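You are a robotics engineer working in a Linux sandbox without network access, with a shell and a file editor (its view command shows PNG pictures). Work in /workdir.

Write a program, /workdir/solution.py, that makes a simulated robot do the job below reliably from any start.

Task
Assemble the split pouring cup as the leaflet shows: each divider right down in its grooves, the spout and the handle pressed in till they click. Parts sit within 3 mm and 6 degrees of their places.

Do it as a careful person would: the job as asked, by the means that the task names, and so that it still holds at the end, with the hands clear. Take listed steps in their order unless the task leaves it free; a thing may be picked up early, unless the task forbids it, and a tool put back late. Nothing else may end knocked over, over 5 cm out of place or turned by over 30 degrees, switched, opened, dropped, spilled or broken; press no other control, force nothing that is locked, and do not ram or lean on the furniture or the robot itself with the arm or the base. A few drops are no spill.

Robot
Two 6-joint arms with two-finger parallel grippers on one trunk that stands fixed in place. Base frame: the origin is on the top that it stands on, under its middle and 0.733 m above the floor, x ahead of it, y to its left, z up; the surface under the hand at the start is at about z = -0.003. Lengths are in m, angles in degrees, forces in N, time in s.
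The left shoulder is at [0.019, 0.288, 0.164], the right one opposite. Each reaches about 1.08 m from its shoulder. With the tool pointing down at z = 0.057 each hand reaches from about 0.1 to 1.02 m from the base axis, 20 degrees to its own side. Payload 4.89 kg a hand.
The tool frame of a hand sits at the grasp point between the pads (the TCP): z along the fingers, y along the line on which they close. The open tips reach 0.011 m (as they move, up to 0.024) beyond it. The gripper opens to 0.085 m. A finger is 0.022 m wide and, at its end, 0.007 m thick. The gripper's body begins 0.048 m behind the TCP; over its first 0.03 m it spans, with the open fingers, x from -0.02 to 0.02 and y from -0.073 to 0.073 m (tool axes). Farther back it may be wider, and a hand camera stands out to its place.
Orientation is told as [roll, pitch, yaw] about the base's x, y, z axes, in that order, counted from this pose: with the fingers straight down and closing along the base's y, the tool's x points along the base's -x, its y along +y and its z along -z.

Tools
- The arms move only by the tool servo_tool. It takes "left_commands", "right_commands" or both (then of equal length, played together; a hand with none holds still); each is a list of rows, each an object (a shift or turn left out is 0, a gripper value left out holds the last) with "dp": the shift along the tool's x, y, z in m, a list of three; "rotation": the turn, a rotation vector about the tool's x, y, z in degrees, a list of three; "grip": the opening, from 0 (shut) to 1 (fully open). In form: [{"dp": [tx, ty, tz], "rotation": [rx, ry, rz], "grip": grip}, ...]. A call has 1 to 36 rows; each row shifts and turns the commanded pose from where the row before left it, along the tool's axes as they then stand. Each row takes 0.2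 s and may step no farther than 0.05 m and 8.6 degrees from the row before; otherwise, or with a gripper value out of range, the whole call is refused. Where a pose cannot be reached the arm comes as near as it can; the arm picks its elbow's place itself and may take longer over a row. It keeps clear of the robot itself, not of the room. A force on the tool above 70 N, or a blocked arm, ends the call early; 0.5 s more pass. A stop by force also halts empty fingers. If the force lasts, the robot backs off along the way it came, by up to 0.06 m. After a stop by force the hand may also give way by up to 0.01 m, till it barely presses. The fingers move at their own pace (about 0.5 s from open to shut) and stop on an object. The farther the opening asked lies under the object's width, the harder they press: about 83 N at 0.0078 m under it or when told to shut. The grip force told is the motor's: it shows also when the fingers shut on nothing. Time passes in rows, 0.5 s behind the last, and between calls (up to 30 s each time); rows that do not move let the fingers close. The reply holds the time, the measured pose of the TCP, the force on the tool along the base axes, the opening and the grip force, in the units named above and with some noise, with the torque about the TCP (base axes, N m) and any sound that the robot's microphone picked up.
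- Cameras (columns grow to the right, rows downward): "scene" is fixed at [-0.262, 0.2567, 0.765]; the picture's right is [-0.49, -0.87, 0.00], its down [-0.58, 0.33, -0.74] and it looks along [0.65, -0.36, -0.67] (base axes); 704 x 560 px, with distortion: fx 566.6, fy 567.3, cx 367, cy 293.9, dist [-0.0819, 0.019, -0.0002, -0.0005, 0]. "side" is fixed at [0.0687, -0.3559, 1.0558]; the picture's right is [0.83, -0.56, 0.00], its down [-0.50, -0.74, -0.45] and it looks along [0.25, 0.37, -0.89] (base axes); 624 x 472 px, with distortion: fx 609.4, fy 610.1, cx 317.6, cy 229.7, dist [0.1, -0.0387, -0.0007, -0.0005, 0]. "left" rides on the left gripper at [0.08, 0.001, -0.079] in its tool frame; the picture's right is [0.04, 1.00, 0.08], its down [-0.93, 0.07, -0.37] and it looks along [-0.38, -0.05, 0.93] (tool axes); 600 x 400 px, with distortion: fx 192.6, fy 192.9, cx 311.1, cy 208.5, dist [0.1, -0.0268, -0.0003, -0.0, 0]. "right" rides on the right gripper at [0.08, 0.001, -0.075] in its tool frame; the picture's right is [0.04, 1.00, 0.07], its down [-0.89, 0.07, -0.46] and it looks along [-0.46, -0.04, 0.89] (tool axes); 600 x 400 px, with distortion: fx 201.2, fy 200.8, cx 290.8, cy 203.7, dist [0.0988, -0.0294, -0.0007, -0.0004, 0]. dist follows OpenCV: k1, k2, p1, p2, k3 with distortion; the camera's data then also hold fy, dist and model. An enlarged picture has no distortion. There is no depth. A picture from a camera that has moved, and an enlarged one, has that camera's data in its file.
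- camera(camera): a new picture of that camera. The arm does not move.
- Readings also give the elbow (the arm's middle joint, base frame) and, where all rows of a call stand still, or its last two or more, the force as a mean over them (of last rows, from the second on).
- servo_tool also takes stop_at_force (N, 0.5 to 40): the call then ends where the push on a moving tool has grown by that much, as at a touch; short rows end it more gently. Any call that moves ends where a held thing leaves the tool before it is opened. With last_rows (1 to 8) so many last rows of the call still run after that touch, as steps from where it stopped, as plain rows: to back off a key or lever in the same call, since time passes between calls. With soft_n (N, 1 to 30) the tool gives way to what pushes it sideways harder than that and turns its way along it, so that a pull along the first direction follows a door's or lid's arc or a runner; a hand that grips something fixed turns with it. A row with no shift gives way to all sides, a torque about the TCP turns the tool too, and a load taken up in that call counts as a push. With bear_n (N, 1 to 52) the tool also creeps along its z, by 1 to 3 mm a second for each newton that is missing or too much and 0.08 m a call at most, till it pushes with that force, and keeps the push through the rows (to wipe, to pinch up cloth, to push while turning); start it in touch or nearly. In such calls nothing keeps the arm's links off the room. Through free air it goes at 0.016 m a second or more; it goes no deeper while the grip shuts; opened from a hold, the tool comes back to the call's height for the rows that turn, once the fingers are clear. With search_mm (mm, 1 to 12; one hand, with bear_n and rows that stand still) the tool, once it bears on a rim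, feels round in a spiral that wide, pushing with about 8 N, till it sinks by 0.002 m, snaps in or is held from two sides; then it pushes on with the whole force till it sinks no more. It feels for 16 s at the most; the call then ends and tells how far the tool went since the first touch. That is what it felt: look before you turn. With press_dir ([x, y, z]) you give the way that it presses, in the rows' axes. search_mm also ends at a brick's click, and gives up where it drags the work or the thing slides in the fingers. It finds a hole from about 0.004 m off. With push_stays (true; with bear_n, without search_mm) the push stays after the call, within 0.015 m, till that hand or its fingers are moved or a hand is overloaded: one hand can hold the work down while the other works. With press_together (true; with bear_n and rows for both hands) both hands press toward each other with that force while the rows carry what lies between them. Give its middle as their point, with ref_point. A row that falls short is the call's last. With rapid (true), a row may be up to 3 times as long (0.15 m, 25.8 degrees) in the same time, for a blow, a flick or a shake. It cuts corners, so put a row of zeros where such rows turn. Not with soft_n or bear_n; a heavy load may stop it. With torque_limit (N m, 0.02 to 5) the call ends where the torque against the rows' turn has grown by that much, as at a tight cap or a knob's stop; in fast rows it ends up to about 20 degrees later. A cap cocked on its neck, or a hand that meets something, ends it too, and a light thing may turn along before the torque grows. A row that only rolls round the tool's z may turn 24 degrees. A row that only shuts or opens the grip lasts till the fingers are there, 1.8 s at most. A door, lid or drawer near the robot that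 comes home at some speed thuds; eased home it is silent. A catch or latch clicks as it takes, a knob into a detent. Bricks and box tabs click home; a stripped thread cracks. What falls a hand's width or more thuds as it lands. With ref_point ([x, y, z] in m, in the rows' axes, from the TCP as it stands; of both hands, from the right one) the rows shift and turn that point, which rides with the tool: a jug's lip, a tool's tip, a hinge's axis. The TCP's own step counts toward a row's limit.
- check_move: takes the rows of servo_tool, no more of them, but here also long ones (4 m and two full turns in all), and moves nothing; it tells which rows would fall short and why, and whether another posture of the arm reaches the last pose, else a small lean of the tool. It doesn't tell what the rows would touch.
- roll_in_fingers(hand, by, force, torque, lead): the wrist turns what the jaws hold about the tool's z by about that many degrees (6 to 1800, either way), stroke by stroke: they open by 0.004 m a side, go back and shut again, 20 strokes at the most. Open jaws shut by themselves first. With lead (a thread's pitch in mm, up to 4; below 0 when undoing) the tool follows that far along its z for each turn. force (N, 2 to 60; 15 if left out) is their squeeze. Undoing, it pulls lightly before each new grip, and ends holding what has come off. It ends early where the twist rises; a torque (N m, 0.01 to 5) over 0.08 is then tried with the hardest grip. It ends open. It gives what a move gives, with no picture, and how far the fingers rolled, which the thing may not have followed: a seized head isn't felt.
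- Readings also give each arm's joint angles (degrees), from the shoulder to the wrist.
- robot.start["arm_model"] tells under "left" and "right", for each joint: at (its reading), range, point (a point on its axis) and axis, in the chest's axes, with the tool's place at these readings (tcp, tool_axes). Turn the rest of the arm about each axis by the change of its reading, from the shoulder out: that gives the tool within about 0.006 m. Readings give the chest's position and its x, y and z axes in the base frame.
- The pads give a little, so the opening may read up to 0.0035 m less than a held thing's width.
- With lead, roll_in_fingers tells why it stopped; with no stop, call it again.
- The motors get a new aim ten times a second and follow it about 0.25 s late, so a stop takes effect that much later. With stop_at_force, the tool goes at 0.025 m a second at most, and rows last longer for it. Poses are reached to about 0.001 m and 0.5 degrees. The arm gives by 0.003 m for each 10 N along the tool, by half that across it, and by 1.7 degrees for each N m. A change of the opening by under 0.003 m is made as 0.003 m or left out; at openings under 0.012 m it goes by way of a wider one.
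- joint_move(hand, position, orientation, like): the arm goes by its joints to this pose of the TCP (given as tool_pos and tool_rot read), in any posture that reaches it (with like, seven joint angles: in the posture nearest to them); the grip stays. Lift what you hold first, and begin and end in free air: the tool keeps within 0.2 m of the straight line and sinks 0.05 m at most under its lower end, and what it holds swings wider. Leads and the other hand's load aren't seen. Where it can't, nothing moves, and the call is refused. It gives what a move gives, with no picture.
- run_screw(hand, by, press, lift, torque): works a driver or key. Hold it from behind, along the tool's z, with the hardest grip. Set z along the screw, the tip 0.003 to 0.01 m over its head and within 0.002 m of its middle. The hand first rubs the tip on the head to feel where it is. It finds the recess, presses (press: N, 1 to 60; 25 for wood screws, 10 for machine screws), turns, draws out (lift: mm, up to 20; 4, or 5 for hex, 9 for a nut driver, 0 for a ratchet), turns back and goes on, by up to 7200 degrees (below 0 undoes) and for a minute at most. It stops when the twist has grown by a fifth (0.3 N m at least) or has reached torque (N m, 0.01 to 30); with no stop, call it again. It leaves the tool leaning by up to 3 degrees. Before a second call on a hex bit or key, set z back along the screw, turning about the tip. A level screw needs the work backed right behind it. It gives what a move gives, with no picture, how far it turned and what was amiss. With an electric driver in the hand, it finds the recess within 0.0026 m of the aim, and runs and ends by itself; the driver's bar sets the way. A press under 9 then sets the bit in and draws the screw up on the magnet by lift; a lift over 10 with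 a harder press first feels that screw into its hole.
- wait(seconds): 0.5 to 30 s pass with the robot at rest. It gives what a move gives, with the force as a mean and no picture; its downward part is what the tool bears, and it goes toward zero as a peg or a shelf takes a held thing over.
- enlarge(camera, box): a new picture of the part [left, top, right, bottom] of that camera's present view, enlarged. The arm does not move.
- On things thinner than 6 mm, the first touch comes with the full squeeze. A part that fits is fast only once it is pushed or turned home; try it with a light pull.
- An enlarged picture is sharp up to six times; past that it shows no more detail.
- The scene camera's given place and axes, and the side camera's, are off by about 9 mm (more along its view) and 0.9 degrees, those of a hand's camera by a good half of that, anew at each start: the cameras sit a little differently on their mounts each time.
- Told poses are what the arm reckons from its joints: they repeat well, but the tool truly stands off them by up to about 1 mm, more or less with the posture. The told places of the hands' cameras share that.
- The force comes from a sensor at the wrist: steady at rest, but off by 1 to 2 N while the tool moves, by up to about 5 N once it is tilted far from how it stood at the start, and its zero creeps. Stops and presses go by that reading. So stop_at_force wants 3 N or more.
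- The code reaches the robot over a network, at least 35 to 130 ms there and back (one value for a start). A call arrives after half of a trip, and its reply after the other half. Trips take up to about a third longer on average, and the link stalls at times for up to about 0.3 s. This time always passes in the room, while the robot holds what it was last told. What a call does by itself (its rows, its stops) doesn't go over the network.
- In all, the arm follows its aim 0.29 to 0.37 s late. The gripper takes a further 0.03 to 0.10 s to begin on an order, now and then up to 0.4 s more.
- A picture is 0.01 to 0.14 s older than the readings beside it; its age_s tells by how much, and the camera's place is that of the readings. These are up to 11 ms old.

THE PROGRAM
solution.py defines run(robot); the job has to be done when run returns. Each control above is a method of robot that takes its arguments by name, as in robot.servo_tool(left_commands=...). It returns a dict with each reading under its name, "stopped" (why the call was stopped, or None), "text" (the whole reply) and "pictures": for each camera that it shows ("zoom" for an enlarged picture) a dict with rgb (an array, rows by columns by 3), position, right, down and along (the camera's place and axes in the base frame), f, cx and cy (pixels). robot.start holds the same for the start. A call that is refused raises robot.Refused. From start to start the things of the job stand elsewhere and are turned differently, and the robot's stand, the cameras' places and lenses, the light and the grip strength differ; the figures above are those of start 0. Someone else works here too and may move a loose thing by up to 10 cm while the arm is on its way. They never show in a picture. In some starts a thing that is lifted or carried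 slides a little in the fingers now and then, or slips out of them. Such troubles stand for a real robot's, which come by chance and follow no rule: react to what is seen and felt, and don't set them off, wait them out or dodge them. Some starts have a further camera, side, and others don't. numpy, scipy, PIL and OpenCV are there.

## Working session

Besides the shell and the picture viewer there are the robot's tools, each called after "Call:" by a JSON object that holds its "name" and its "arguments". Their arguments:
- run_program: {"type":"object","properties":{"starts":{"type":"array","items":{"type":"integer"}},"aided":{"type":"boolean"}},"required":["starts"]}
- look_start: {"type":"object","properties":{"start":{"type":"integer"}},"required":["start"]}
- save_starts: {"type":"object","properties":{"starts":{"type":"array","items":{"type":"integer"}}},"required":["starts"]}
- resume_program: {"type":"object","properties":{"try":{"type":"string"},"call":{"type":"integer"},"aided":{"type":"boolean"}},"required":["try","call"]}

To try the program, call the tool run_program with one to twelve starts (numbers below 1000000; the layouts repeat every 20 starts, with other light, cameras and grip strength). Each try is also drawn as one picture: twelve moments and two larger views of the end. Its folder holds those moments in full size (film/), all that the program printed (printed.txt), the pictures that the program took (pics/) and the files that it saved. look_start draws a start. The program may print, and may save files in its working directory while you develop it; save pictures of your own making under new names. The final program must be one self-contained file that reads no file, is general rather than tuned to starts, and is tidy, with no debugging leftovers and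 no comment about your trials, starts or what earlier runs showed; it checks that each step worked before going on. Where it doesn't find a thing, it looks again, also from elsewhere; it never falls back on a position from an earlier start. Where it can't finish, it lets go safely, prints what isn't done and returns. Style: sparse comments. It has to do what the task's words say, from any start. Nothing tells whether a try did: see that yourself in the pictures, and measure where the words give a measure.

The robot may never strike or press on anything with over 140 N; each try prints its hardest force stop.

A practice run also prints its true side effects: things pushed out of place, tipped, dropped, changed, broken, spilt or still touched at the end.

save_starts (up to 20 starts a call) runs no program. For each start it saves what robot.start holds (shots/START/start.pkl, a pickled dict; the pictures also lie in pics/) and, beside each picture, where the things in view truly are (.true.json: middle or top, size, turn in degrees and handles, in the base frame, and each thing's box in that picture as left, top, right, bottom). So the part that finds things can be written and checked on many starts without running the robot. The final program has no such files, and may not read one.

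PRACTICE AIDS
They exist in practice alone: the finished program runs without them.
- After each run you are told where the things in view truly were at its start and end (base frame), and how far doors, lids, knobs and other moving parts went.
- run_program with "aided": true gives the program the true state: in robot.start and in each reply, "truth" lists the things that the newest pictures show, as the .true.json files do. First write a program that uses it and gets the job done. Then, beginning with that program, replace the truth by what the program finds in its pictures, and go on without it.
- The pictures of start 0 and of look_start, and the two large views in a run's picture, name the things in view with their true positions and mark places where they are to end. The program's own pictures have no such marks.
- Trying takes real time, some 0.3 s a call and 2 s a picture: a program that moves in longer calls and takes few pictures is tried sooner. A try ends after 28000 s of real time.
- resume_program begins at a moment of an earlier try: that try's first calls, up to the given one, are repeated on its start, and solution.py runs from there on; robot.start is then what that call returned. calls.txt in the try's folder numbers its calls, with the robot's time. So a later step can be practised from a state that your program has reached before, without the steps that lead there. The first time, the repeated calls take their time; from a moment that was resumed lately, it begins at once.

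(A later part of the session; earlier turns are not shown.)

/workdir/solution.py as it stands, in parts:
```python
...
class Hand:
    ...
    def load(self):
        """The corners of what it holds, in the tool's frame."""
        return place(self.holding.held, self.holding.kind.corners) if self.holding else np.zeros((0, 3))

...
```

Call:
{"name": "run_program", "arguments": {"starts": [195,215,235,255,170,171,172,173,174,176,177,185]}}

```text
start 195: the program ran to its end; ended at 582 s after 418 calls; force stops 0; side effects: none; picture: runs/047_start195/film.png
truly, at the start (base frame, m): wide divider middle [0.25, -0.151, 0.056], turned -104.0 degrees; medium divider middle [0.343, 0.235, 0.056], turned -104.0 degrees; medium divider middle [0.235, -0.217, 0.056], turned -104.0 degrees; narrow divider middle [0.266, -0.085, 0.056], turned -104.0 degrees; narrow divider middle [0.359, 0.301, 0.056], turned -104.0 degrees; cup spout middle [0.154, -0.095, 0.044], turned -144.0 degrees; cup handle middle [0.237, 0.308, 0.048], turned -179.0 degrees; split cup leaflet middle [0.53, 0.022, 0.123], turned -104.0 degrees; split pouring cup middle [0.305, 0.076, 0.045], turned 166.0 degrees
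truly, at the end (base frame, m): wide divider middle [0.306, 0.075, 0.056], turned 167.0 degrees; medium divider middle [0.29, 0.079, 0.056], turned 167.0 degrees; medium divider middle [0.321, 0.072, 0.056], turned 167.0 degrees; narrow divider middle [0.337, 0.068, 0.056], turned 167.0 degrees; narrow divider middle [0.274, 0.082, 0.056], turned 167.0 degrees; cup spout middle [0.289, 0.006, 0.079], turned 169.0 degrees; cup handle middle [0.323, 0.15, 0.058], turned 167.0 degrees
The cup is assembled.

start 215: the program ran to its end; ended at 657 s after 461 calls; force stops 0; side effects: none; picture: runs/047_start215/film.png
truly, at the start (base frame, m): wide divider middle [0.25, -0.151, 0.056], turned -104.0 degrees; medium divider middle [0.343, 0.235, 0.056], turned -104.0 degrees; medium divider middle [0.235, -0.216, 0.056], turned -104.0 degrees; narrow divider middle [0.266, -0.085, 0.056], turned -104.0 degrees; narrow divider middle [0.359, 0.301, 0.056], turned -104.0 degrees; cup spout middle [0.154, -0.095, 0.044], turned -144.0 degrees; cup handle middle [0.237, 0.308, 0.048], turned -179.0 degrees; split cup leaflet middle [0.53, 0.022, 0.123], turned -104.0 degrees; split pouring cup middle [0.305, 0.076, 0.045], turned 166.0 degrees
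truly, at the end (base frame, m): wide divider middle [0.305, 0.075, 0.056], turned 166.0 degrees; medium divider middle [0.29, 0.08, 0.056], turned 166.0 degrees; medium divider middle [0.321, 0.072, 0.056], turned 166.0 degrees; narrow divider middle [0.337, 0.068, 0.056], turned 166.0 degrees; narrow divider middle [0.274, 0.083, 0.056], turned 166.0 degrees; cup spout middle [0.288, 0.006, 0.079], turned 166.0 degrees; cup handle middle [0.324, 0.15, 0.058], turned 167.0 degrees
handle: the handle sticks
The cup is assembled.

start 235: the program ran to its end; ended at 767 s after 522 calls; force stops 0; side effects: none; picture: runs/047_start235/film.png
truly, at the start (base frame, m): wide divider middle [0.25, -0.151, 0.056], turned -104.0 degrees; medium divider middle [0.343, 0.235, 0.056], turned -104.0 degrees; medium divider middle [0.235, -0.216, 0.056], turned -104.0 degrees; narrow divider middle [0.266, -0.085, 0.056], turned -104.0 degrees; narrow divider middle [0.359, 0.301, 0.056], turned -104.0 degrees; cup spout middle [0.154, -0.095, 0.044], turned -144.0 degrees; cup handle middle [0.237, 0.308, 0.048], turned -179.0 degrees; split cup leaflet middle [0.53, 0.022, 0.123], turned -104.0 degrees; split pouring cup middle [0.305, 0.076, 0.045], turned 166.0 degrees
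truly, at the end (base frame, m): wide divider middle [0.305, 0.075, 0.056], turned 168.0 degrees; medium divider middle [0.29, 0.078, 0.056], turned -12.0 degrees; medium divider middle [0.321, 0.072, 0.056], turned 168.0 degrees; narrow divider middle [0.336, 0.069, 0.056], turned 168.0 degrees; narrow divider middle [0.274, 0.081, 0.056], turned 168.0 degrees; cup spout middle [0.291, 0.005, 0.079], turned 168.0 degrees; cup handle middle [0.321, 0.15, 0.058], turned 169.0 degrees
medium divider: stopped in row 4 (left hand): the held thing left the tool; the commanded pose is now the measured one
The cup is assembled.

start 255: the program ran to its end; ended at 629 s after 425 calls; force stops 0; side effects: none; picture: runs/047_start255/film.png
truly, at the start (base frame, m): wide divider middle [0.25, -0.151, 0.056], turned -104.0 degrees; medium divider middle [0.343, 0.235, 0.056], turned -104.0 degrees; medium divider middle [0.235, -0.216, 0.056], turned -104.0 degrees; narrow divider middle [0.266, -0.085, 0.056], turned -104.0 degrees; narrow divider middle [0.359, 0.301, 0.056], turned -104.0 degrees; cup spout middle [0.154, -0.095, 0.044], turned -144.0 degrees; cup handle middle [0.237, 0.308, 0.048], turned -179.0 degrees; split cup leaflet middle [0.53, 0.022, 0.123], turned -104.0 degrees; split pouring cup middle [0.305, 0.076, 0.045], turned 166.0 degrees
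truly, at the end (base frame, m): wide divider middle [0.305, 0.076, 0.056], turned 167.0 degrees; medium divider middle [0.29, 0.079, 0.056], turned 167.0 degrees; medium divider middle [0.321, 0.072, 0.056], turned 167.0 degrees; narrow divider middle [0.336, 0.069, 0.056], turned 167.0 degrees; narrow divider middle [0.274, 0.083, 0.056], turned 167.0 degrees; cup spout middle [0.29, 0.006, 0.079], turned 167.0 degrees; cup handle middle [0.322, 0.151, 0.058], turned 168.0 degrees
The cup is assembled.

start 170: the program ran to its end; ended at 622 s after 442 calls; force stops 0; side effects: none; picture: runs/047_start170/film.png
truly, at the start (base frame, m): wide divider middle [0.407, -0.129, 0.063], turned -86.0 degrees; medium divider middle [0.377, 0.266, 0.063], turned -86.0 degrees; medium divider middle [0.412, -0.197, 0.063], turned -86.0 degrees; narrow divider middle [0.402, -0.062, 0.063], turned -86.0 degrees; narrow divider middle [0.371, 0.333, 0.063], turned -86.0 degrees; cup spout middle [0.299, -0.108, 0.051], turned -126.0 degrees; cup handle middle [0.253, 0.301, 0.055], turned -161.0 degrees; split cup leaflet middle [0.62, 0.119, 0.131], turned -86.0 degrees; split pouring cup middle [0.389, 0.101, 0.052], turned -176.0 degrees; split cup work board middle [0.36, 0.099, 0.038], turned -86.0 degrees
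truly, at the end (base frame, m): wide divider middle [0.39, 0.1, 0.063], turned 4.0 degrees; medium divider middle [0.374, 0.1, 0.063], turned -176.0 degrees; medium divider middle [0.406, 0.102, 0.063], turned 4.0 degrees; narrow divider middle [0.422, 0.103, 0.063], turned -176.0 degrees; narrow divider middle [0.358, 0.098, 0.063], turned -176.0 degrees; cup spout middle [0.395, 0.03, 0.086], turned -176.0 degrees; cup handle middle [0.384, 0.177, 0.065], turned -175.0 degrees
The cup is assembled.

start 171: the program ran to its end; ended at 628 s after 419 calls; force stops 0; side effects: none; picture: runs/047_start171/film.png
truly, at the start (base frame, m): wide divider middle [0.373, -0.259, 0.059], turned -77.0 degrees; medium divider middle [0.287, 0.119, 0.059], turned -77.0 degrees; medium divider middle [0.387, -0.324, 0.059], turned -77.0 degrees; narrow divider middle [0.358, -0.195, 0.059], turned -77.0 degrees; narrow divider middle [0.272, 0.184, 0.059], turned -77.0 degrees; cup spout middle [0.255, -0.245, 0.047], turned 63.0 degrees; cup handle middle [0.162, 0.138, 0.051], turned -152.0 degrees; split cup leaflet middle [0.548, 0.015, 0.128], turned -77.0 degrees; split pouring cup middle [0.322, -0.037, 0.048], turned -167.0 degrees
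truly, at the end (base frame, m): wide divider middle [0.323, -0.036, 0.059], turned 8.0 degrees; medium divider middle [0.339, -0.034, 0.059], turned -172.0 degrees; medium divider middle [0.307, -0.038, 0.059], turned 8.0 degrees; narrow divider middle [0.292, -0.039, 0.059], turned 8.0 degrees; narrow divider middle [0.354, -0.031, 0.059], turned 8.0 degrees; cup spout middle [0.332, -0.106, 0.082], turned -173.0 degrees; cup handle middle [0.312, 0.038, 0.061], turned -172.0 degrees
The cup is assembled.

start 172: the program ran to its end; ended at 614 s after 432 calls; force stops 0; side effects: none; picture: runs/047_start172/film.png
truly, at the start (base frame, m): wide divider middle [0.348, -0.245, 0.067], turned -94.0 degrees; medium divider middle [0.378, 0.16, 0.067], turned -94.0 degrees; medium divider middle [0.342, -0.314, 0.067], turned -94.0 degrees; narrow divider middle [0.353, -0.176, 0.067], turned -94.0 degrees; narrow divider middle [0.383, 0.229, 0.067], turned -94.0 degrees; cup spout middle [0.242, -0.204, 0.054], turned -134.0 degrees; cup handle middle [0.259, 0.217, 0.058], turned -169.0 degrees; split cup leaflet middle [0.608, -0.039, 0.132], turned -94.0 degrees; split pouring cup middle [0.365, -0.007, 0.055], turned 176.0 degrees; split cup work board middle [0.336, -0.004, 0.04], turned -94.0 degrees
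truly, at the end (base frame, m): wide divider middle [0.366, -0.006, 0.067], turned 1.0 degrees; medium divider middle [0.35, -0.006, 0.067], turned -179.0 degrees; medium divider middle [0.383, -0.005, 0.067], turned 1.0 degrees; narrow divider middle [0.399, -0.004, 0.067], turned 1.0 degrees; narrow divider middle [0.334, -0.007, 0.067], turned -179.0 degrees; cup spout middle [0.367, -0.079, 0.09], turned -179.0 degrees; cup handle middle [0.365, 0.073, 0.069], turned -179.0 degrees
narrow divider: stopped in row 7 (right hand): the held thing left the tool; the commanded pose is now the measured one
The cup is assembled.

start 173: the program ran to its end; ended at 675 s after 462 calls; force stops 0; side effects: none; picture: runs/047_start173/film.png
truly, at the start (base frame, m): wide divider middle [0.377, -0.219, 0.061], turned -95.0 degrees; medium divider middle [0.413, 0.16, 0.061], turned -95.0 degrees; medium divider middle [0.37, -0.284, 0.061], turned -95.0 degrees; narrow divider middle [0.383, -0.155, 0.061], turned -95.0 degrees; narrow divider middle [0.419, 0.225, 0.061], turned -95.0 degrees; cup spout middle [0.278, -0.179, 0.05], turned -135.0 degrees; cup handle middle [0.302, 0.215, 0.053], turned -170.0 degrees; split cup leaflet middle [0.629, -0.019, 0.131], turned -95.0 degrees; split pouring cup middle [0.398, 0.004, 0.051], turned 175.0 degrees; split cup work board middle [0.37, 0.006, 0.037], turned -95.0 degrees
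truly, at the end (base frame, m): wide divider middle [0.399, 0.004, 0.061], turned -3.0 degrees; medium divider middle [0.383, 0.004, 0.061], turned 177.0 degrees; medium divider middle [0.414, 0.003, 0.061], turned -3.0 degrees; narrow divider middle [0.367, 0.005, 0.061], turned 177.0 degrees; narrow divider middle [0.429, 0.002, 0.061], turned 177.0 degrees; cup spout middle [0.394, -0.065, 0.083], turned 177.0 degrees; cup handle middle [0.402, 0.077, 0.063], turned 177.0 degrees
narrow divider: stopped in row 6 (right hand): the held thing left the tool; the commanded pose is now the measured one
The cup is assembled.

start 174: the program ran to its end; ended at 1127 s after 747 calls; force stops 0; side effects: none; picture: runs/047_start174/film.png
truly, at the start (base frame, m): wide divider middle [0.394, -0.228, 0.056], turned -85.0 degrees; medium divider middle [0.358, 0.151, 0.056], turned -85.0 degrees; medium divider middle [0.4, -0.293, 0.056], turned -85.0 degrees; narrow divider middle [0.388, -0.164, 0.056], turned -85.0 degrees; narrow divider middle [0.352, 0.216, 0.056], turned -85.0 degrees; cup spout middle [0.282, -0.2, 0.045], turned 55.0 degrees; cup handle middle [0.239, 0.185, 0.048], turned -160.0 degrees; split cup leaflet middle [0.604, 0.017, 0.126], turned -85.0 degrees; split pouring cup middle [0.373, -0.005, 0.046], turned -175.0 degrees; split cup work board middle [0.345, -0.008, 0.032], turned -85.0 degrees
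truly, at the end (base frame, m): wide divider middle [0.373, -0.005, 0.056], turned 4.0 degrees; medium divider middle [0.358, -0.006, 0.056], turned 4.0 degrees; medium divider middle [0.388, -0.004, 0.056], turned 4.0 degrees; narrow divider middle [0.343, -0.007, 0.056], turned -176.0 degrees; narrow divider middle [0.404, -0.003, 0.056], turned -176.0 degrees; cup spout middle [0.377, -0.074, 0.078], turned -177.0 degrees; cup handle middle [0.368, 0.069, 0.058], turned -176.0 degrees
wide divider: stopped in row 4 (right hand): the held thing left the tool; the commanded pose is now the measured one
wide divider: stopped in row 6 (right hand): the held thing left the tool; the commanded pose is now the measured one
medium divider: stopped in row 7 (left hand): the held thing left the tool; the commanded pose is now the measured one
narrow divider: stopped in row 7 (right hand): the held thing left the tool; the commanded pose is now the measured one
spout: stopped in row 9 (right hand): the held thing left the tool; the commanded pose is now the measured one
spout: stopped in row 3 (right hand): the held thing left the tool; the commanded pose is now the measured one
The cup is assembled.

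start 176: the program ran to its end; ended at 583 s after 408 calls; force stops 0; side effects: none; picture: runs/047_start176/film.png
truly, at the start (base frame, m): wide divider middle [0.415, -0.218, 0.059], turned -82.0 degrees; medium divider middle [0.365, 0.158, 0.059], turned -82.0 degrees; medium divider middle [0.424, -0.283, 0.059], turned -82.0 degrees; narrow divider middle [0.407, -0.154, 0.059], turned -82.0 degrees; narrow divider middle [0.357, 0.223, 0.059], turned -82.0 degrees; cup spout middle [0.31, -0.202, 0.047], turned -122.0 degrees; cup handle middle [0.245, 0.187, 0.051], turned -157.0 degrees; split cup leaflet middle [0.621, 0.023, 0.129], turned -82.0 degrees; split pouring cup middle [0.386, 0.003, 0.048], turned -172.0 degrees; split cup work board middle [0.358, 0.0, 0.034], turned -82.0 degrees
truly, at the end (base frame, m): wide divider middle [0.387, 0.003, 0.059], turned 3.0 degrees; medium divider middle [0.403, 0.003, 0.059], turned -177.0 degrees; medium divider middle [0.372, 0.002, 0.059], turned 3.0 degrees; narrow divider middle [0.356, 0.001, 0.059], turned 3.0 degrees; narrow divider middle [0.417, 0.004, 0.059], turned -177.0 degrees; cup spout middle [0.391, -0.066, 0.081], turned -177.0 degrees; cup handle middle [0.383, 0.076, 0.061], turned -176.0 degrees
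The cup is assembled.

start 177: the program ran to its end; ended at 627 s after 456 calls; force stops 0; side effects: none; picture: runs/047_start177/film.png
truly, at the start (base frame, m): wide divider middle [0.355, -0.181, 0.064], turned -99.0 degrees; medium divider middle [0.416, 0.22, 0.064], turned -99.0 degrees; medium divider middle [0.345, -0.249, 0.064], turned -99.0 degrees; narrow divider middle [0.366, -0.113, 0.064], turned -99.0 degrees; narrow divider middle [0.426, 0.288, 0.064], turned -99.0 degrees; cup spout middle [0.253, -0.133, 0.051], turned -139.0 degrees; cup handle middle [0.301, 0.285, 0.055], turned -174.0 degrees; split cup leaflet middle [0.63, 0.004, 0.129], turned -99.0 degrees; split pouring cup middle [0.391, 0.055, 0.052], turned 171.0 degrees
truly, at the end (base frame, m): wide divider middle [0.391, 0.054, 0.064], turned -9.0 degrees; medium divider middle [0.375, 0.056, 0.064], turned 171.0 degrees; medium divider middle [0.408, 0.052, 0.064], turned -9.0 degrees; narrow divider middle [0.359, 0.06, 0.064], turned -9.0 degrees; narrow divider middle [0.423, 0.049, 0.064], turned 171.0 degrees; cup spout middle [0.38, -0.018, 0.087], turned 171.0 degrees; cup handle middle [0.403, 0.132, 0.066], turned 172.0 degrees
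narrow divider: stopped in row 7 (left hand): the held thing left the tool; the commanded pose is now the measured one
The cup is assembled.

start 185: the program ran to its end; ended at 615 s after 419 calls; force stops 0; side effects: none; picture: runs/047_start185/film.png
truly, at the start (base frame, m): wide divider middle [0.278, -0.189, 0.055], turned -104.0 degrees; medium divider middle [0.373, 0.191, 0.055], turned -104.0 degrees; medium divider middle [0.262, -0.255, 0.055], turned -104.0 degrees; narrow divider middle [0.294, -0.124, 0.055], turned -104.0 degrees; narrow divider middle [0.389, 0.256, 0.055], turned -104.0 degrees; cup spout middle [0.184, -0.134, 0.043], turned -144.0 degrees; cup handle middle [0.268, 0.264, 0.047], turned -179.0 degrees; split cup leaflet middle [0.558, -0.021, 0.123], turned -104.0 degrees; split pouring cup middle [0.334, 0.034, 0.044], turned 166.0 degrees
truly, at the end (base frame, m): wide divider middle [0.334, 0.033, 0.055], turned 166.0 degrees; medium divider middle [0.318, 0.037, 0.055], turned 166.0 degrees; medium divider middle [0.35, 0.03, 0.055], turned 166.0 degrees; narrow divider middle [0.303, 0.041, 0.055], turned 166.0 degrees; narrow divider middle [0.365, 0.026, 0.055], turned 166.0 degrees; cup spout middle [0.318, -0.035, 0.078], turned 167.0 degrees; cup handle middle [0.352, 0.107, 0.057], turned 167.0 degrees
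The cup is assembled.
```

```bash
cd /workdir && md5sum solution.py cand_047.py runs/047_start215/solution.py && cp solution.py final_047.py && python3 - <<'E'
import numpy as np
D={195:"306 75 56 167;290 79 56 167;321 72 56 167;337 68 56 167;274 82 56 167;289 6 79 169;323 150 58 167;45",
215:"305 75 56 166;290 80 56 166;321 72 56 166;337 68 56 166;274 83 56 166;288 6 79 166;324 150 58 167;45",
235:"305 75 56 168;290 78 56 -12;321 72 56 168;336 69 56 168;274 81 56 168;291 5 79 168;321 150 58 169;45",
255:"305 76 56 167;290 79 56 167;321 72 56 167;336 69 56 167;274 83 56 167;290 6 79 167;322 151 58 168;45",
170:"390 100 63 4;374 100 63 -176;406 102 63 4;422 103 63 -176;358 98 63 -176;395 30 86 -176;384 177 65 -175;52",
171:"323 -36 59 8;339 -34 59 -172;307 -38 59 8;292 -39 59 8;354 -31 59 8;332 -106 82 -173;312 38 61 -172;48",
172:"366 -6 67 1;350 -6 67 -179;383 -5 67 1;399 -4 67 1;334 -7 67 -179;367 -79 90 -179;365 73 69 -179;55",
173:"399 4 61 -3;383 4 61 177;414 3 61 -3;367 5 61 177;429 2 61 177;394 -65 83 177;402 77 63 177;51",
174:"373 -5 56 4;358 -6 56 4;388 -4 56 4;343 -7 56 -176;404 -3 56 -176;377 -74 78 -177;368 69 58 -176;46",
176:"387 3 59 3;403 3 59 -177;372 2 59 3;356 1 59 3;417 4 59 -177;391 -66 81 -177;383 76 61 -176;48",
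177:"391 54 64 -9;375 56 64 171;408 52 64 -9;359 60 64 -9;423 49 64 171;380 -18 87 171;403 132 66 172;52",
185:"334 33 55 166;318 37 55 166;350 30 55 166;303 41 55 166;365 26 55 166;318 -35 78 167;352 107 57 167;44"}
for k,v in D.items():
    *rows,cz=v.split(';'); P=np.array([r.split() for r in rows],float)
    yaw=P[0,3]+(180 if abs((P[0,3]-P[5,3]+180)%360-180)>90 else 0); a=np.radians(yaw)
    R=np.array([[np.cos(a),np.sin(a)],[-np.sin(a),np.cos(a)]]); L=(P[:,:2]-P[:5,:2].mean(0))@R.T
    N=np.array([[15.7*round(x/15.7),0] for x in L[:5,0]]+[[0,70.6],[0,-75.7]])
    s=(L*N).sum()/(N*N).sum()
    print(k,'scale %.3f'%s,'grooves',sorted(int(round(x/15.7)) for x in L[:5,0]),'max xy err %.1f mm'%np.linalg.norm(L-s*N,axis=1).max(),'max turn %.0f'%np.abs((P[:,3]-yaw+90)%180-90).max(),'z over cup',(P[:,2]-float(cz)).astype(int))
E
grep -nE "open\(|pickle|imwrite|dev_|log\(|truth" solution.py; grep -n "#" solution.py | cut -c1-170
```

```text
2ea43e4f4b4950cc7c67a7c1f23fe810  solution.py
2ea43e4f4b4950cc7c67a7c1f23fe810  cand_047.py
2ea43e4f4b4950cc7c67a7c1f23fe810  runs/047_start215/solution.py
195 scale 1.014 grooves [-2, -1, 0, 1, 2] max xy err 0.7 mm max turn 2 z over cup [11 11 11 11 11 34 13]
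215 scale 1.017 grooves [-2, -1, 0, 1, 2] max xy err 0.7 mm max turn 1 z over cup [11 11 11 11 11 34 13]
235 scale 1.011 grooves [-2, -1, 0, 1, 2] max xy err 0.7 mm max turn 1 z over cup [11 11 11 11 11 34 13]
255 scale 1.014 grooves [-2, -1, 0, 1, 2] max xy err 0.9 mm max turn 1 z over cup [11 11 11 11 11 34 13]
170 scale 1.010 grooves [-2, -1, 0, 1, 2] max xy err 0.7 mm max turn 1 z over cup [11 11 11 11 11 34 13]
171 scale 0.995 grooves [-2, -1, 0, 1, 2] max xy err 1.1 mm max turn 1 z over cup [11 11 11 11 11 34 13]
172 scale 1.039 grooves [-2, -1, 0, 1, 2] max xy err 1.0 mm max turn 0 z over cup [12 12 12 12 12 35 14]
173 scale 0.975 grooves [-2, -1, 0, 1, 2] max xy err 0.8 mm max turn 0 z over cup [10 10 10 10 10 32 12]
174 scale 0.978 grooves [-2, -1, 0, 1, 2] max xy err 1.0 mm max turn 1 z over cup [10 10 10 10 10 32 12]
176 scale 0.973 grooves [-2, -1, 0, 1, 2] max xy err 0.8 mm max turn 1 z over cup [11 11 11 11 11 33 13]
177 scale 1.038 grooves [-2, -1, 0, 1, 2] max xy err 0.8 mm max turn 1 z over cup [12 12 12 12 12 35 14]
185 scale 1.002 grooves [-2, -1, 0, 1, 2] max xy err 1.2 mm max turn 1 z over cup [11 11 11 11 11 34 13]
429:    flat = cv2.remap(np.log(view.rgb.min(2) + 30), pixels, None, cv2.INTER_LINEAR, borderMode=cv2.BORDER_REPLICATE)
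562:            tint = ramp(np.log(value + 0.05), 0.15, -1) * ramp(saturation, 0.4, 0.15)
44:# ---------------------------------------------------------------- poses
104:# ---------------------------------------------------------------- shapes
105:# A shape is a list of convex pieces at nominal size; the kit's scale is measured on the cup.
106:# The cup's frame lies in the middle of its rim, with y toward the handle's socket.
206:# ---------------------------------------------------------------- the kit
212:# A place to pinch a part: the fingers close along across, come along way, and reach past the point by a depth.
301:    pinches = [Pinch((10, 0, 6.5), Y, -Z, 14.9, (depth,), leans)  # the tips stay above what holds the peg
322:# ---------------------------------------------------------------- pictures
421:# ---------------------------------------------------------------- seeing the cup
541:# ---------------------------------------------------------------- seeing the parts
625:        if not kind.colour:  # a sharp outline tells a dark part from its shadow
709:# ---------------------------------------------------------------- the robot
713:GENTLY = 25  # mm a row
774:        easy = 185 < span < UPPER_ARM + FOREARM - 25 and norm(bend) > 0.2  # a straight wrist locks
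939:# ---------------------------------------------------------------- the bench
940:# The board's frame lies on the board under the cup, with x toward the leaflet.
1087:            if 4 < norm(shift) < 15:  # the blocks hold the cup, so the board went with it
1194:# ---------------------------------------------------------------- the room round a part
1222:        grid[..., 2] = np.maximum(grid[..., 2], height(bench.board) + 9)  # stains lie flat, things rise
1333:# ---------------------------------------------------------------- the job
1663:            self.measure_held(hand, turning=False)  # this low, the hand shades the sockets
1672:        if short <= 1 and abs(inv(hand.holding.held)[1, 3]) < 6:  # other grips meet the rim or push askew
```

View /workdir/runs/047_start215/film.png

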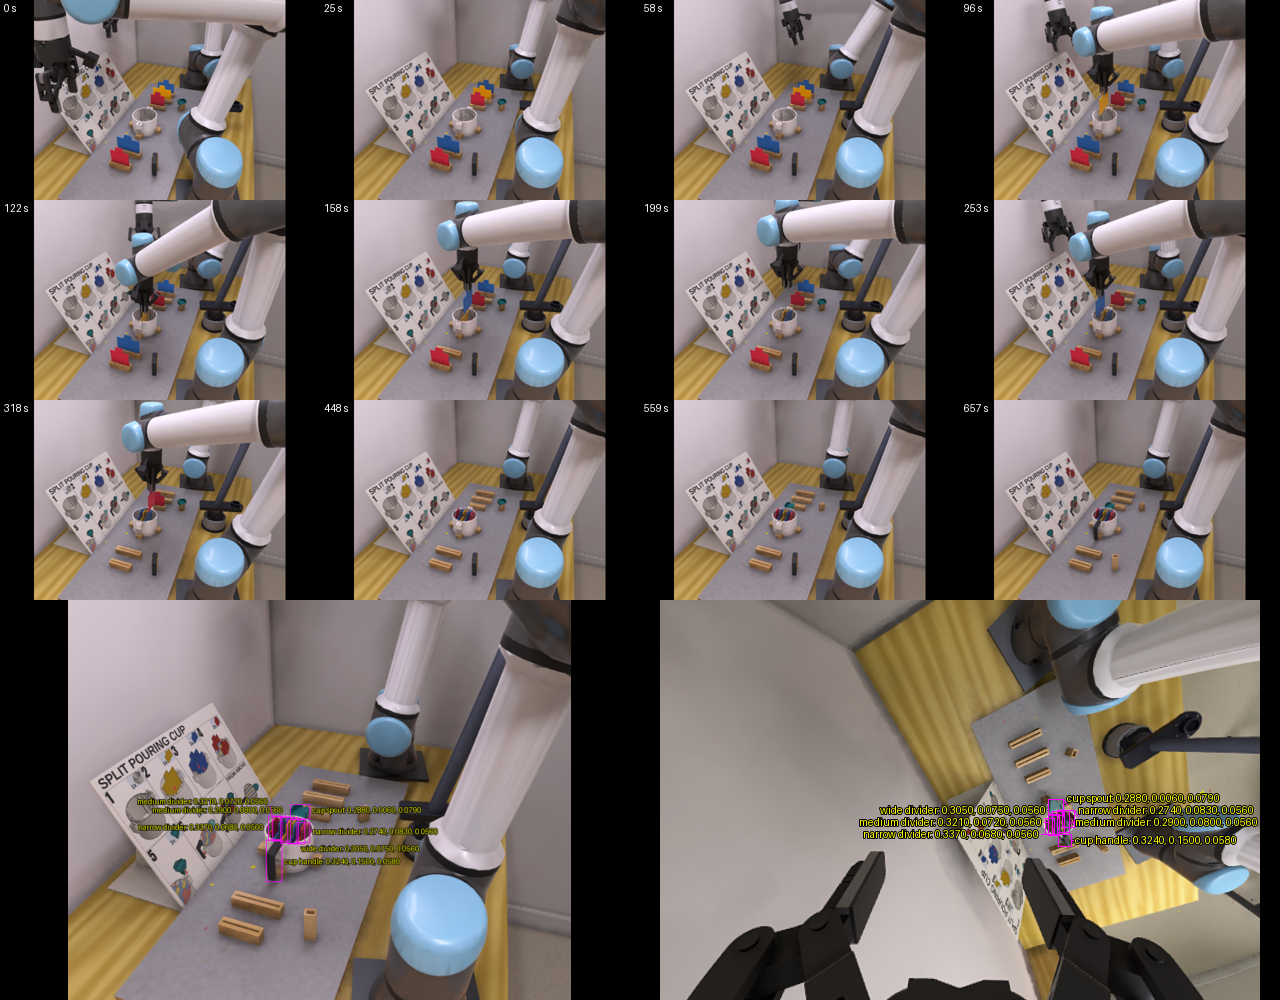

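View /workdir/runs/047_start174/film.png

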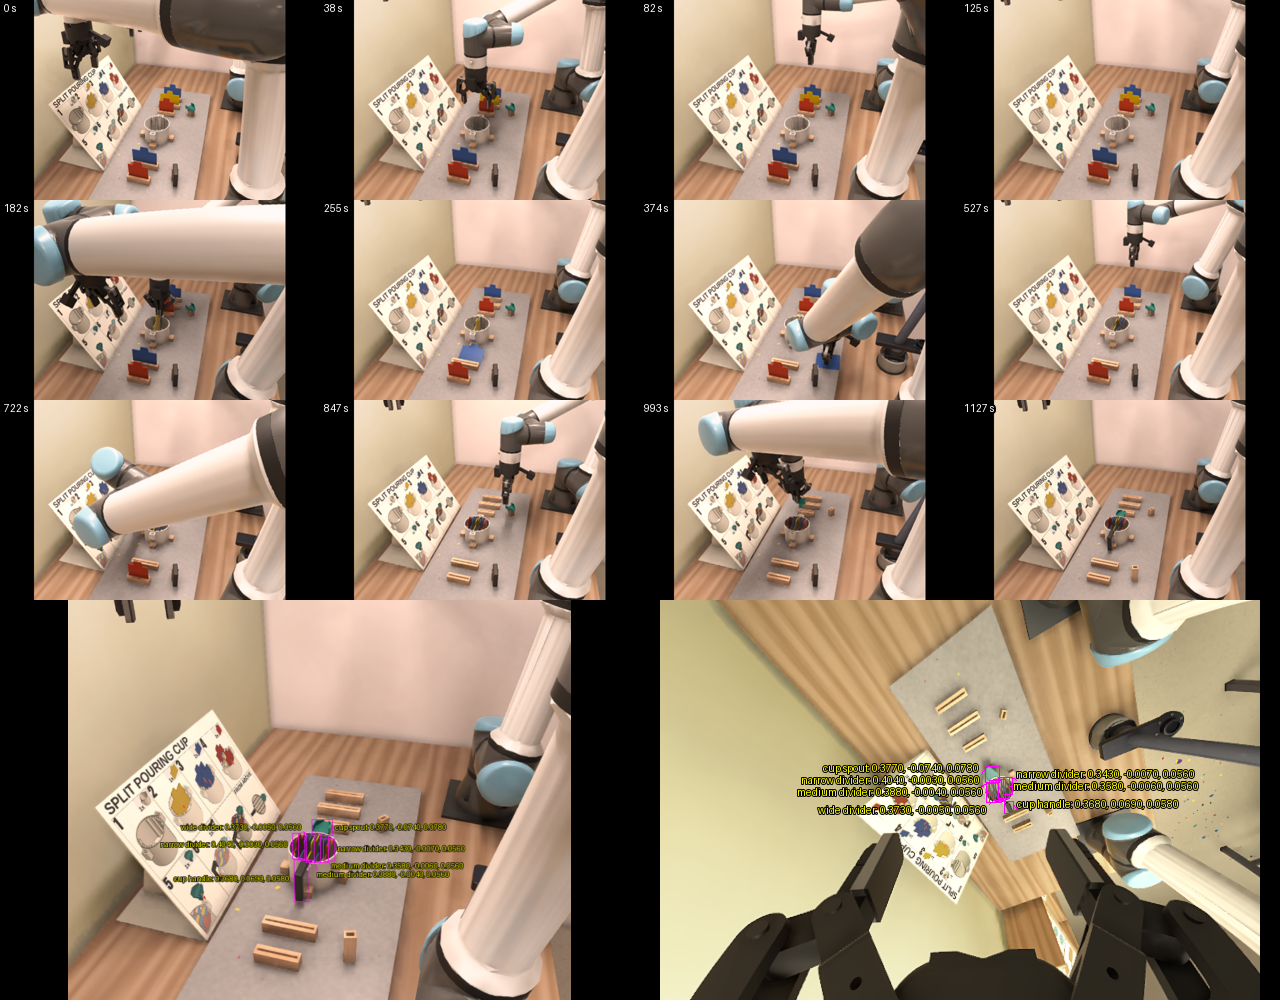

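```bash
cd /workdir && python3 - <<'E'
import json,glob
from PIL import Image, ImageDraw
W,H=380,300
o=Image.new('RGB',(5*W,4*H))
def walk(x):
    if isinstance(x,dict):
        yield x
        for v in x.values(): yield from walk(v)
    elif isinstance(x,list):
        for v in x: yield from walk(v)
for k in range(20):
    best=None
    for f in glob.glob(f'shots/{k}/**/*.true.json',recursive=True):
        if 'scene' not in f and 'side' not in f: continue
        for t in walk(json.load(open(f))):
            if any(isinstance(v,str) and 'leaflet' in v for v in t.values()):
                b=next(v for n,v in t.items() if 'box' in n)
                a=(b[2]-b[0])*(b[3]-b[1])
                if not best or a>best[0]: best=(a,f.replace('.true.json','.png'),b)
    if not best: print('none',k); continue
    m=Image.open(best[1]).convert('RGB').crop(tuple(best[2])); s=min(W/m.width,H/m.height)
    m=m.resize((int(m.width*s),int(m.height*s)),Image.LANCZOS); ImageDraw.Draw(m).text((3,3),str(k),fill='red')
    o.paste(m,(k%5*W,k//5*H))
o.save('/tmp/leaflets.png')
E
md5sum solution.py final_047.py
```

```text
2ea43e4f4b4950cc7c67a7c1f23fe810  solution.py
2ea43e4f4b4950cc7c67a7c1f23fe810  final_047.py
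```

View /tmp/leaflets.png

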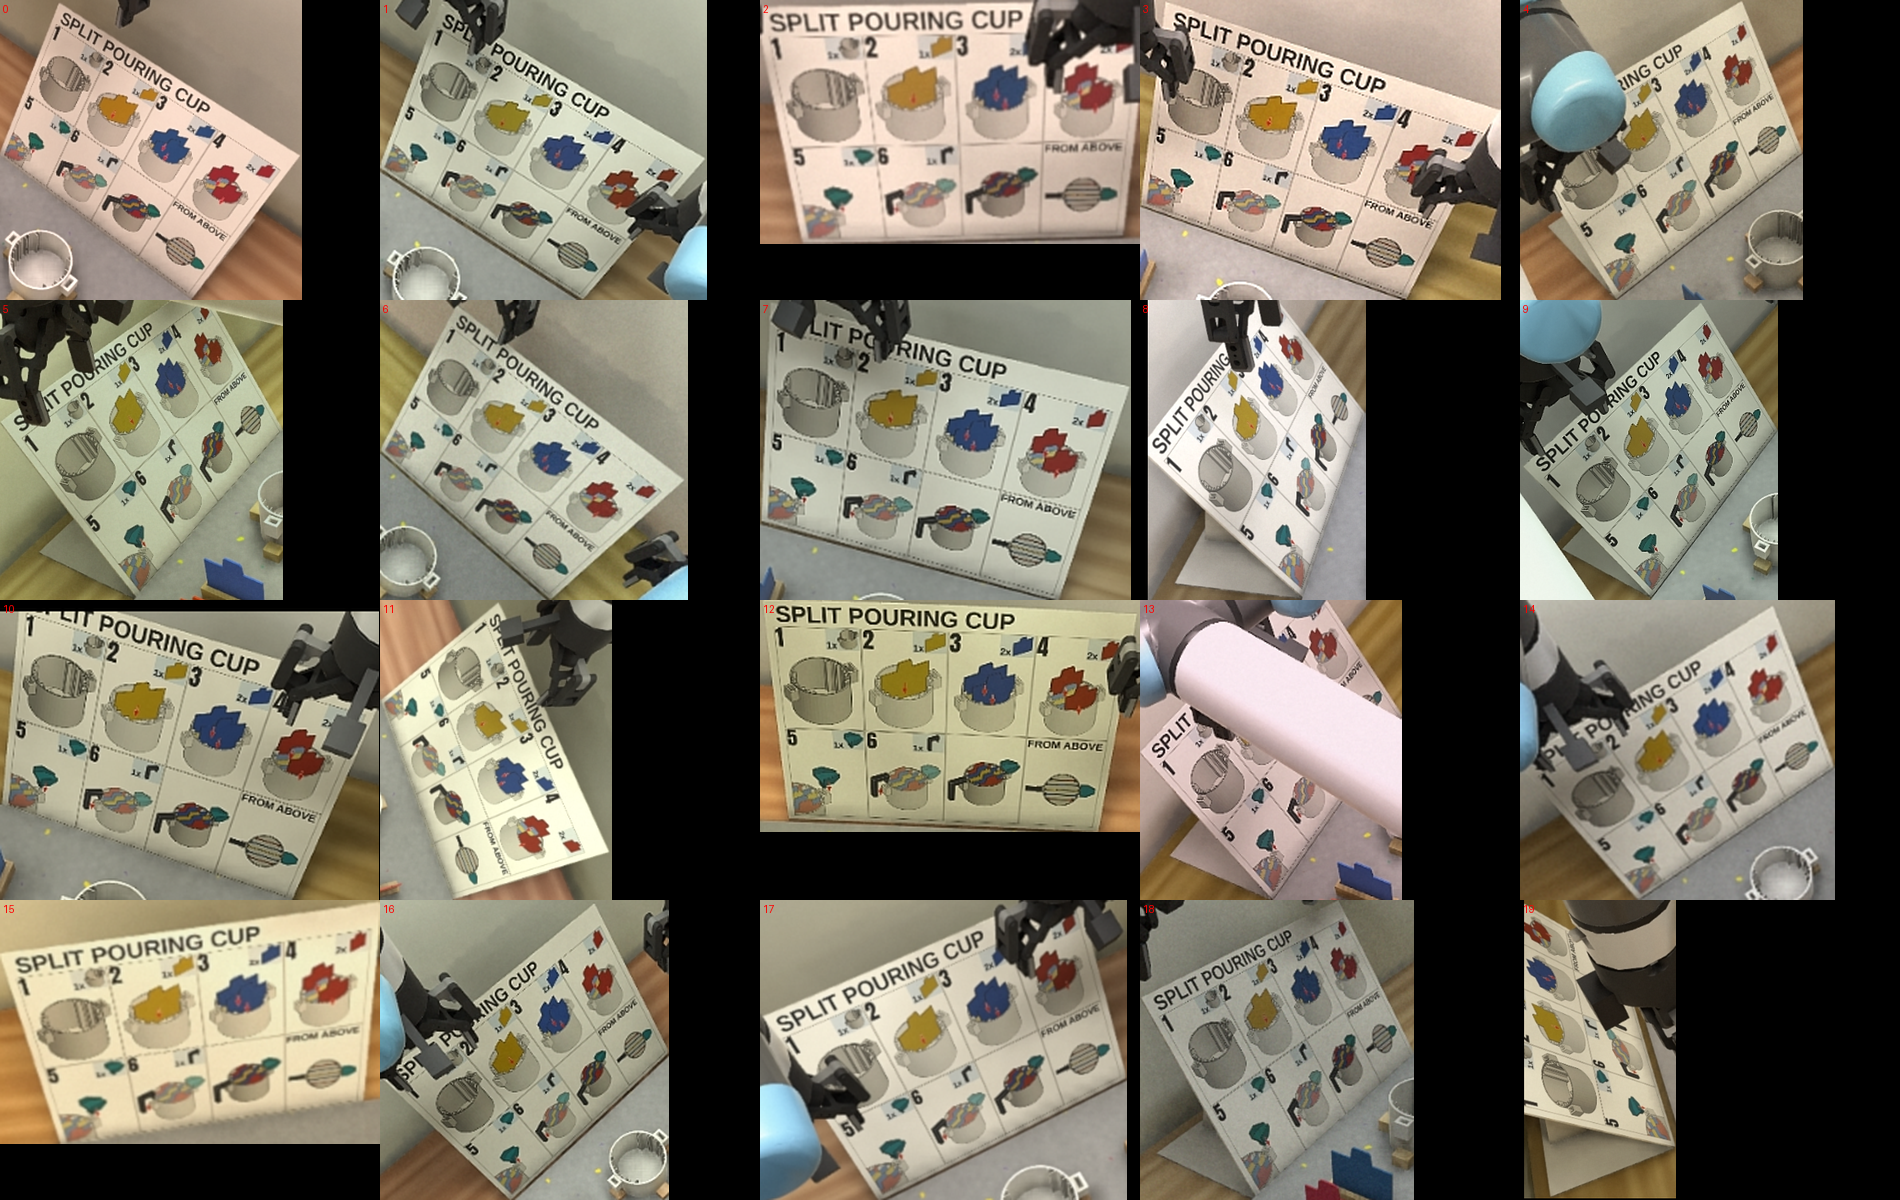

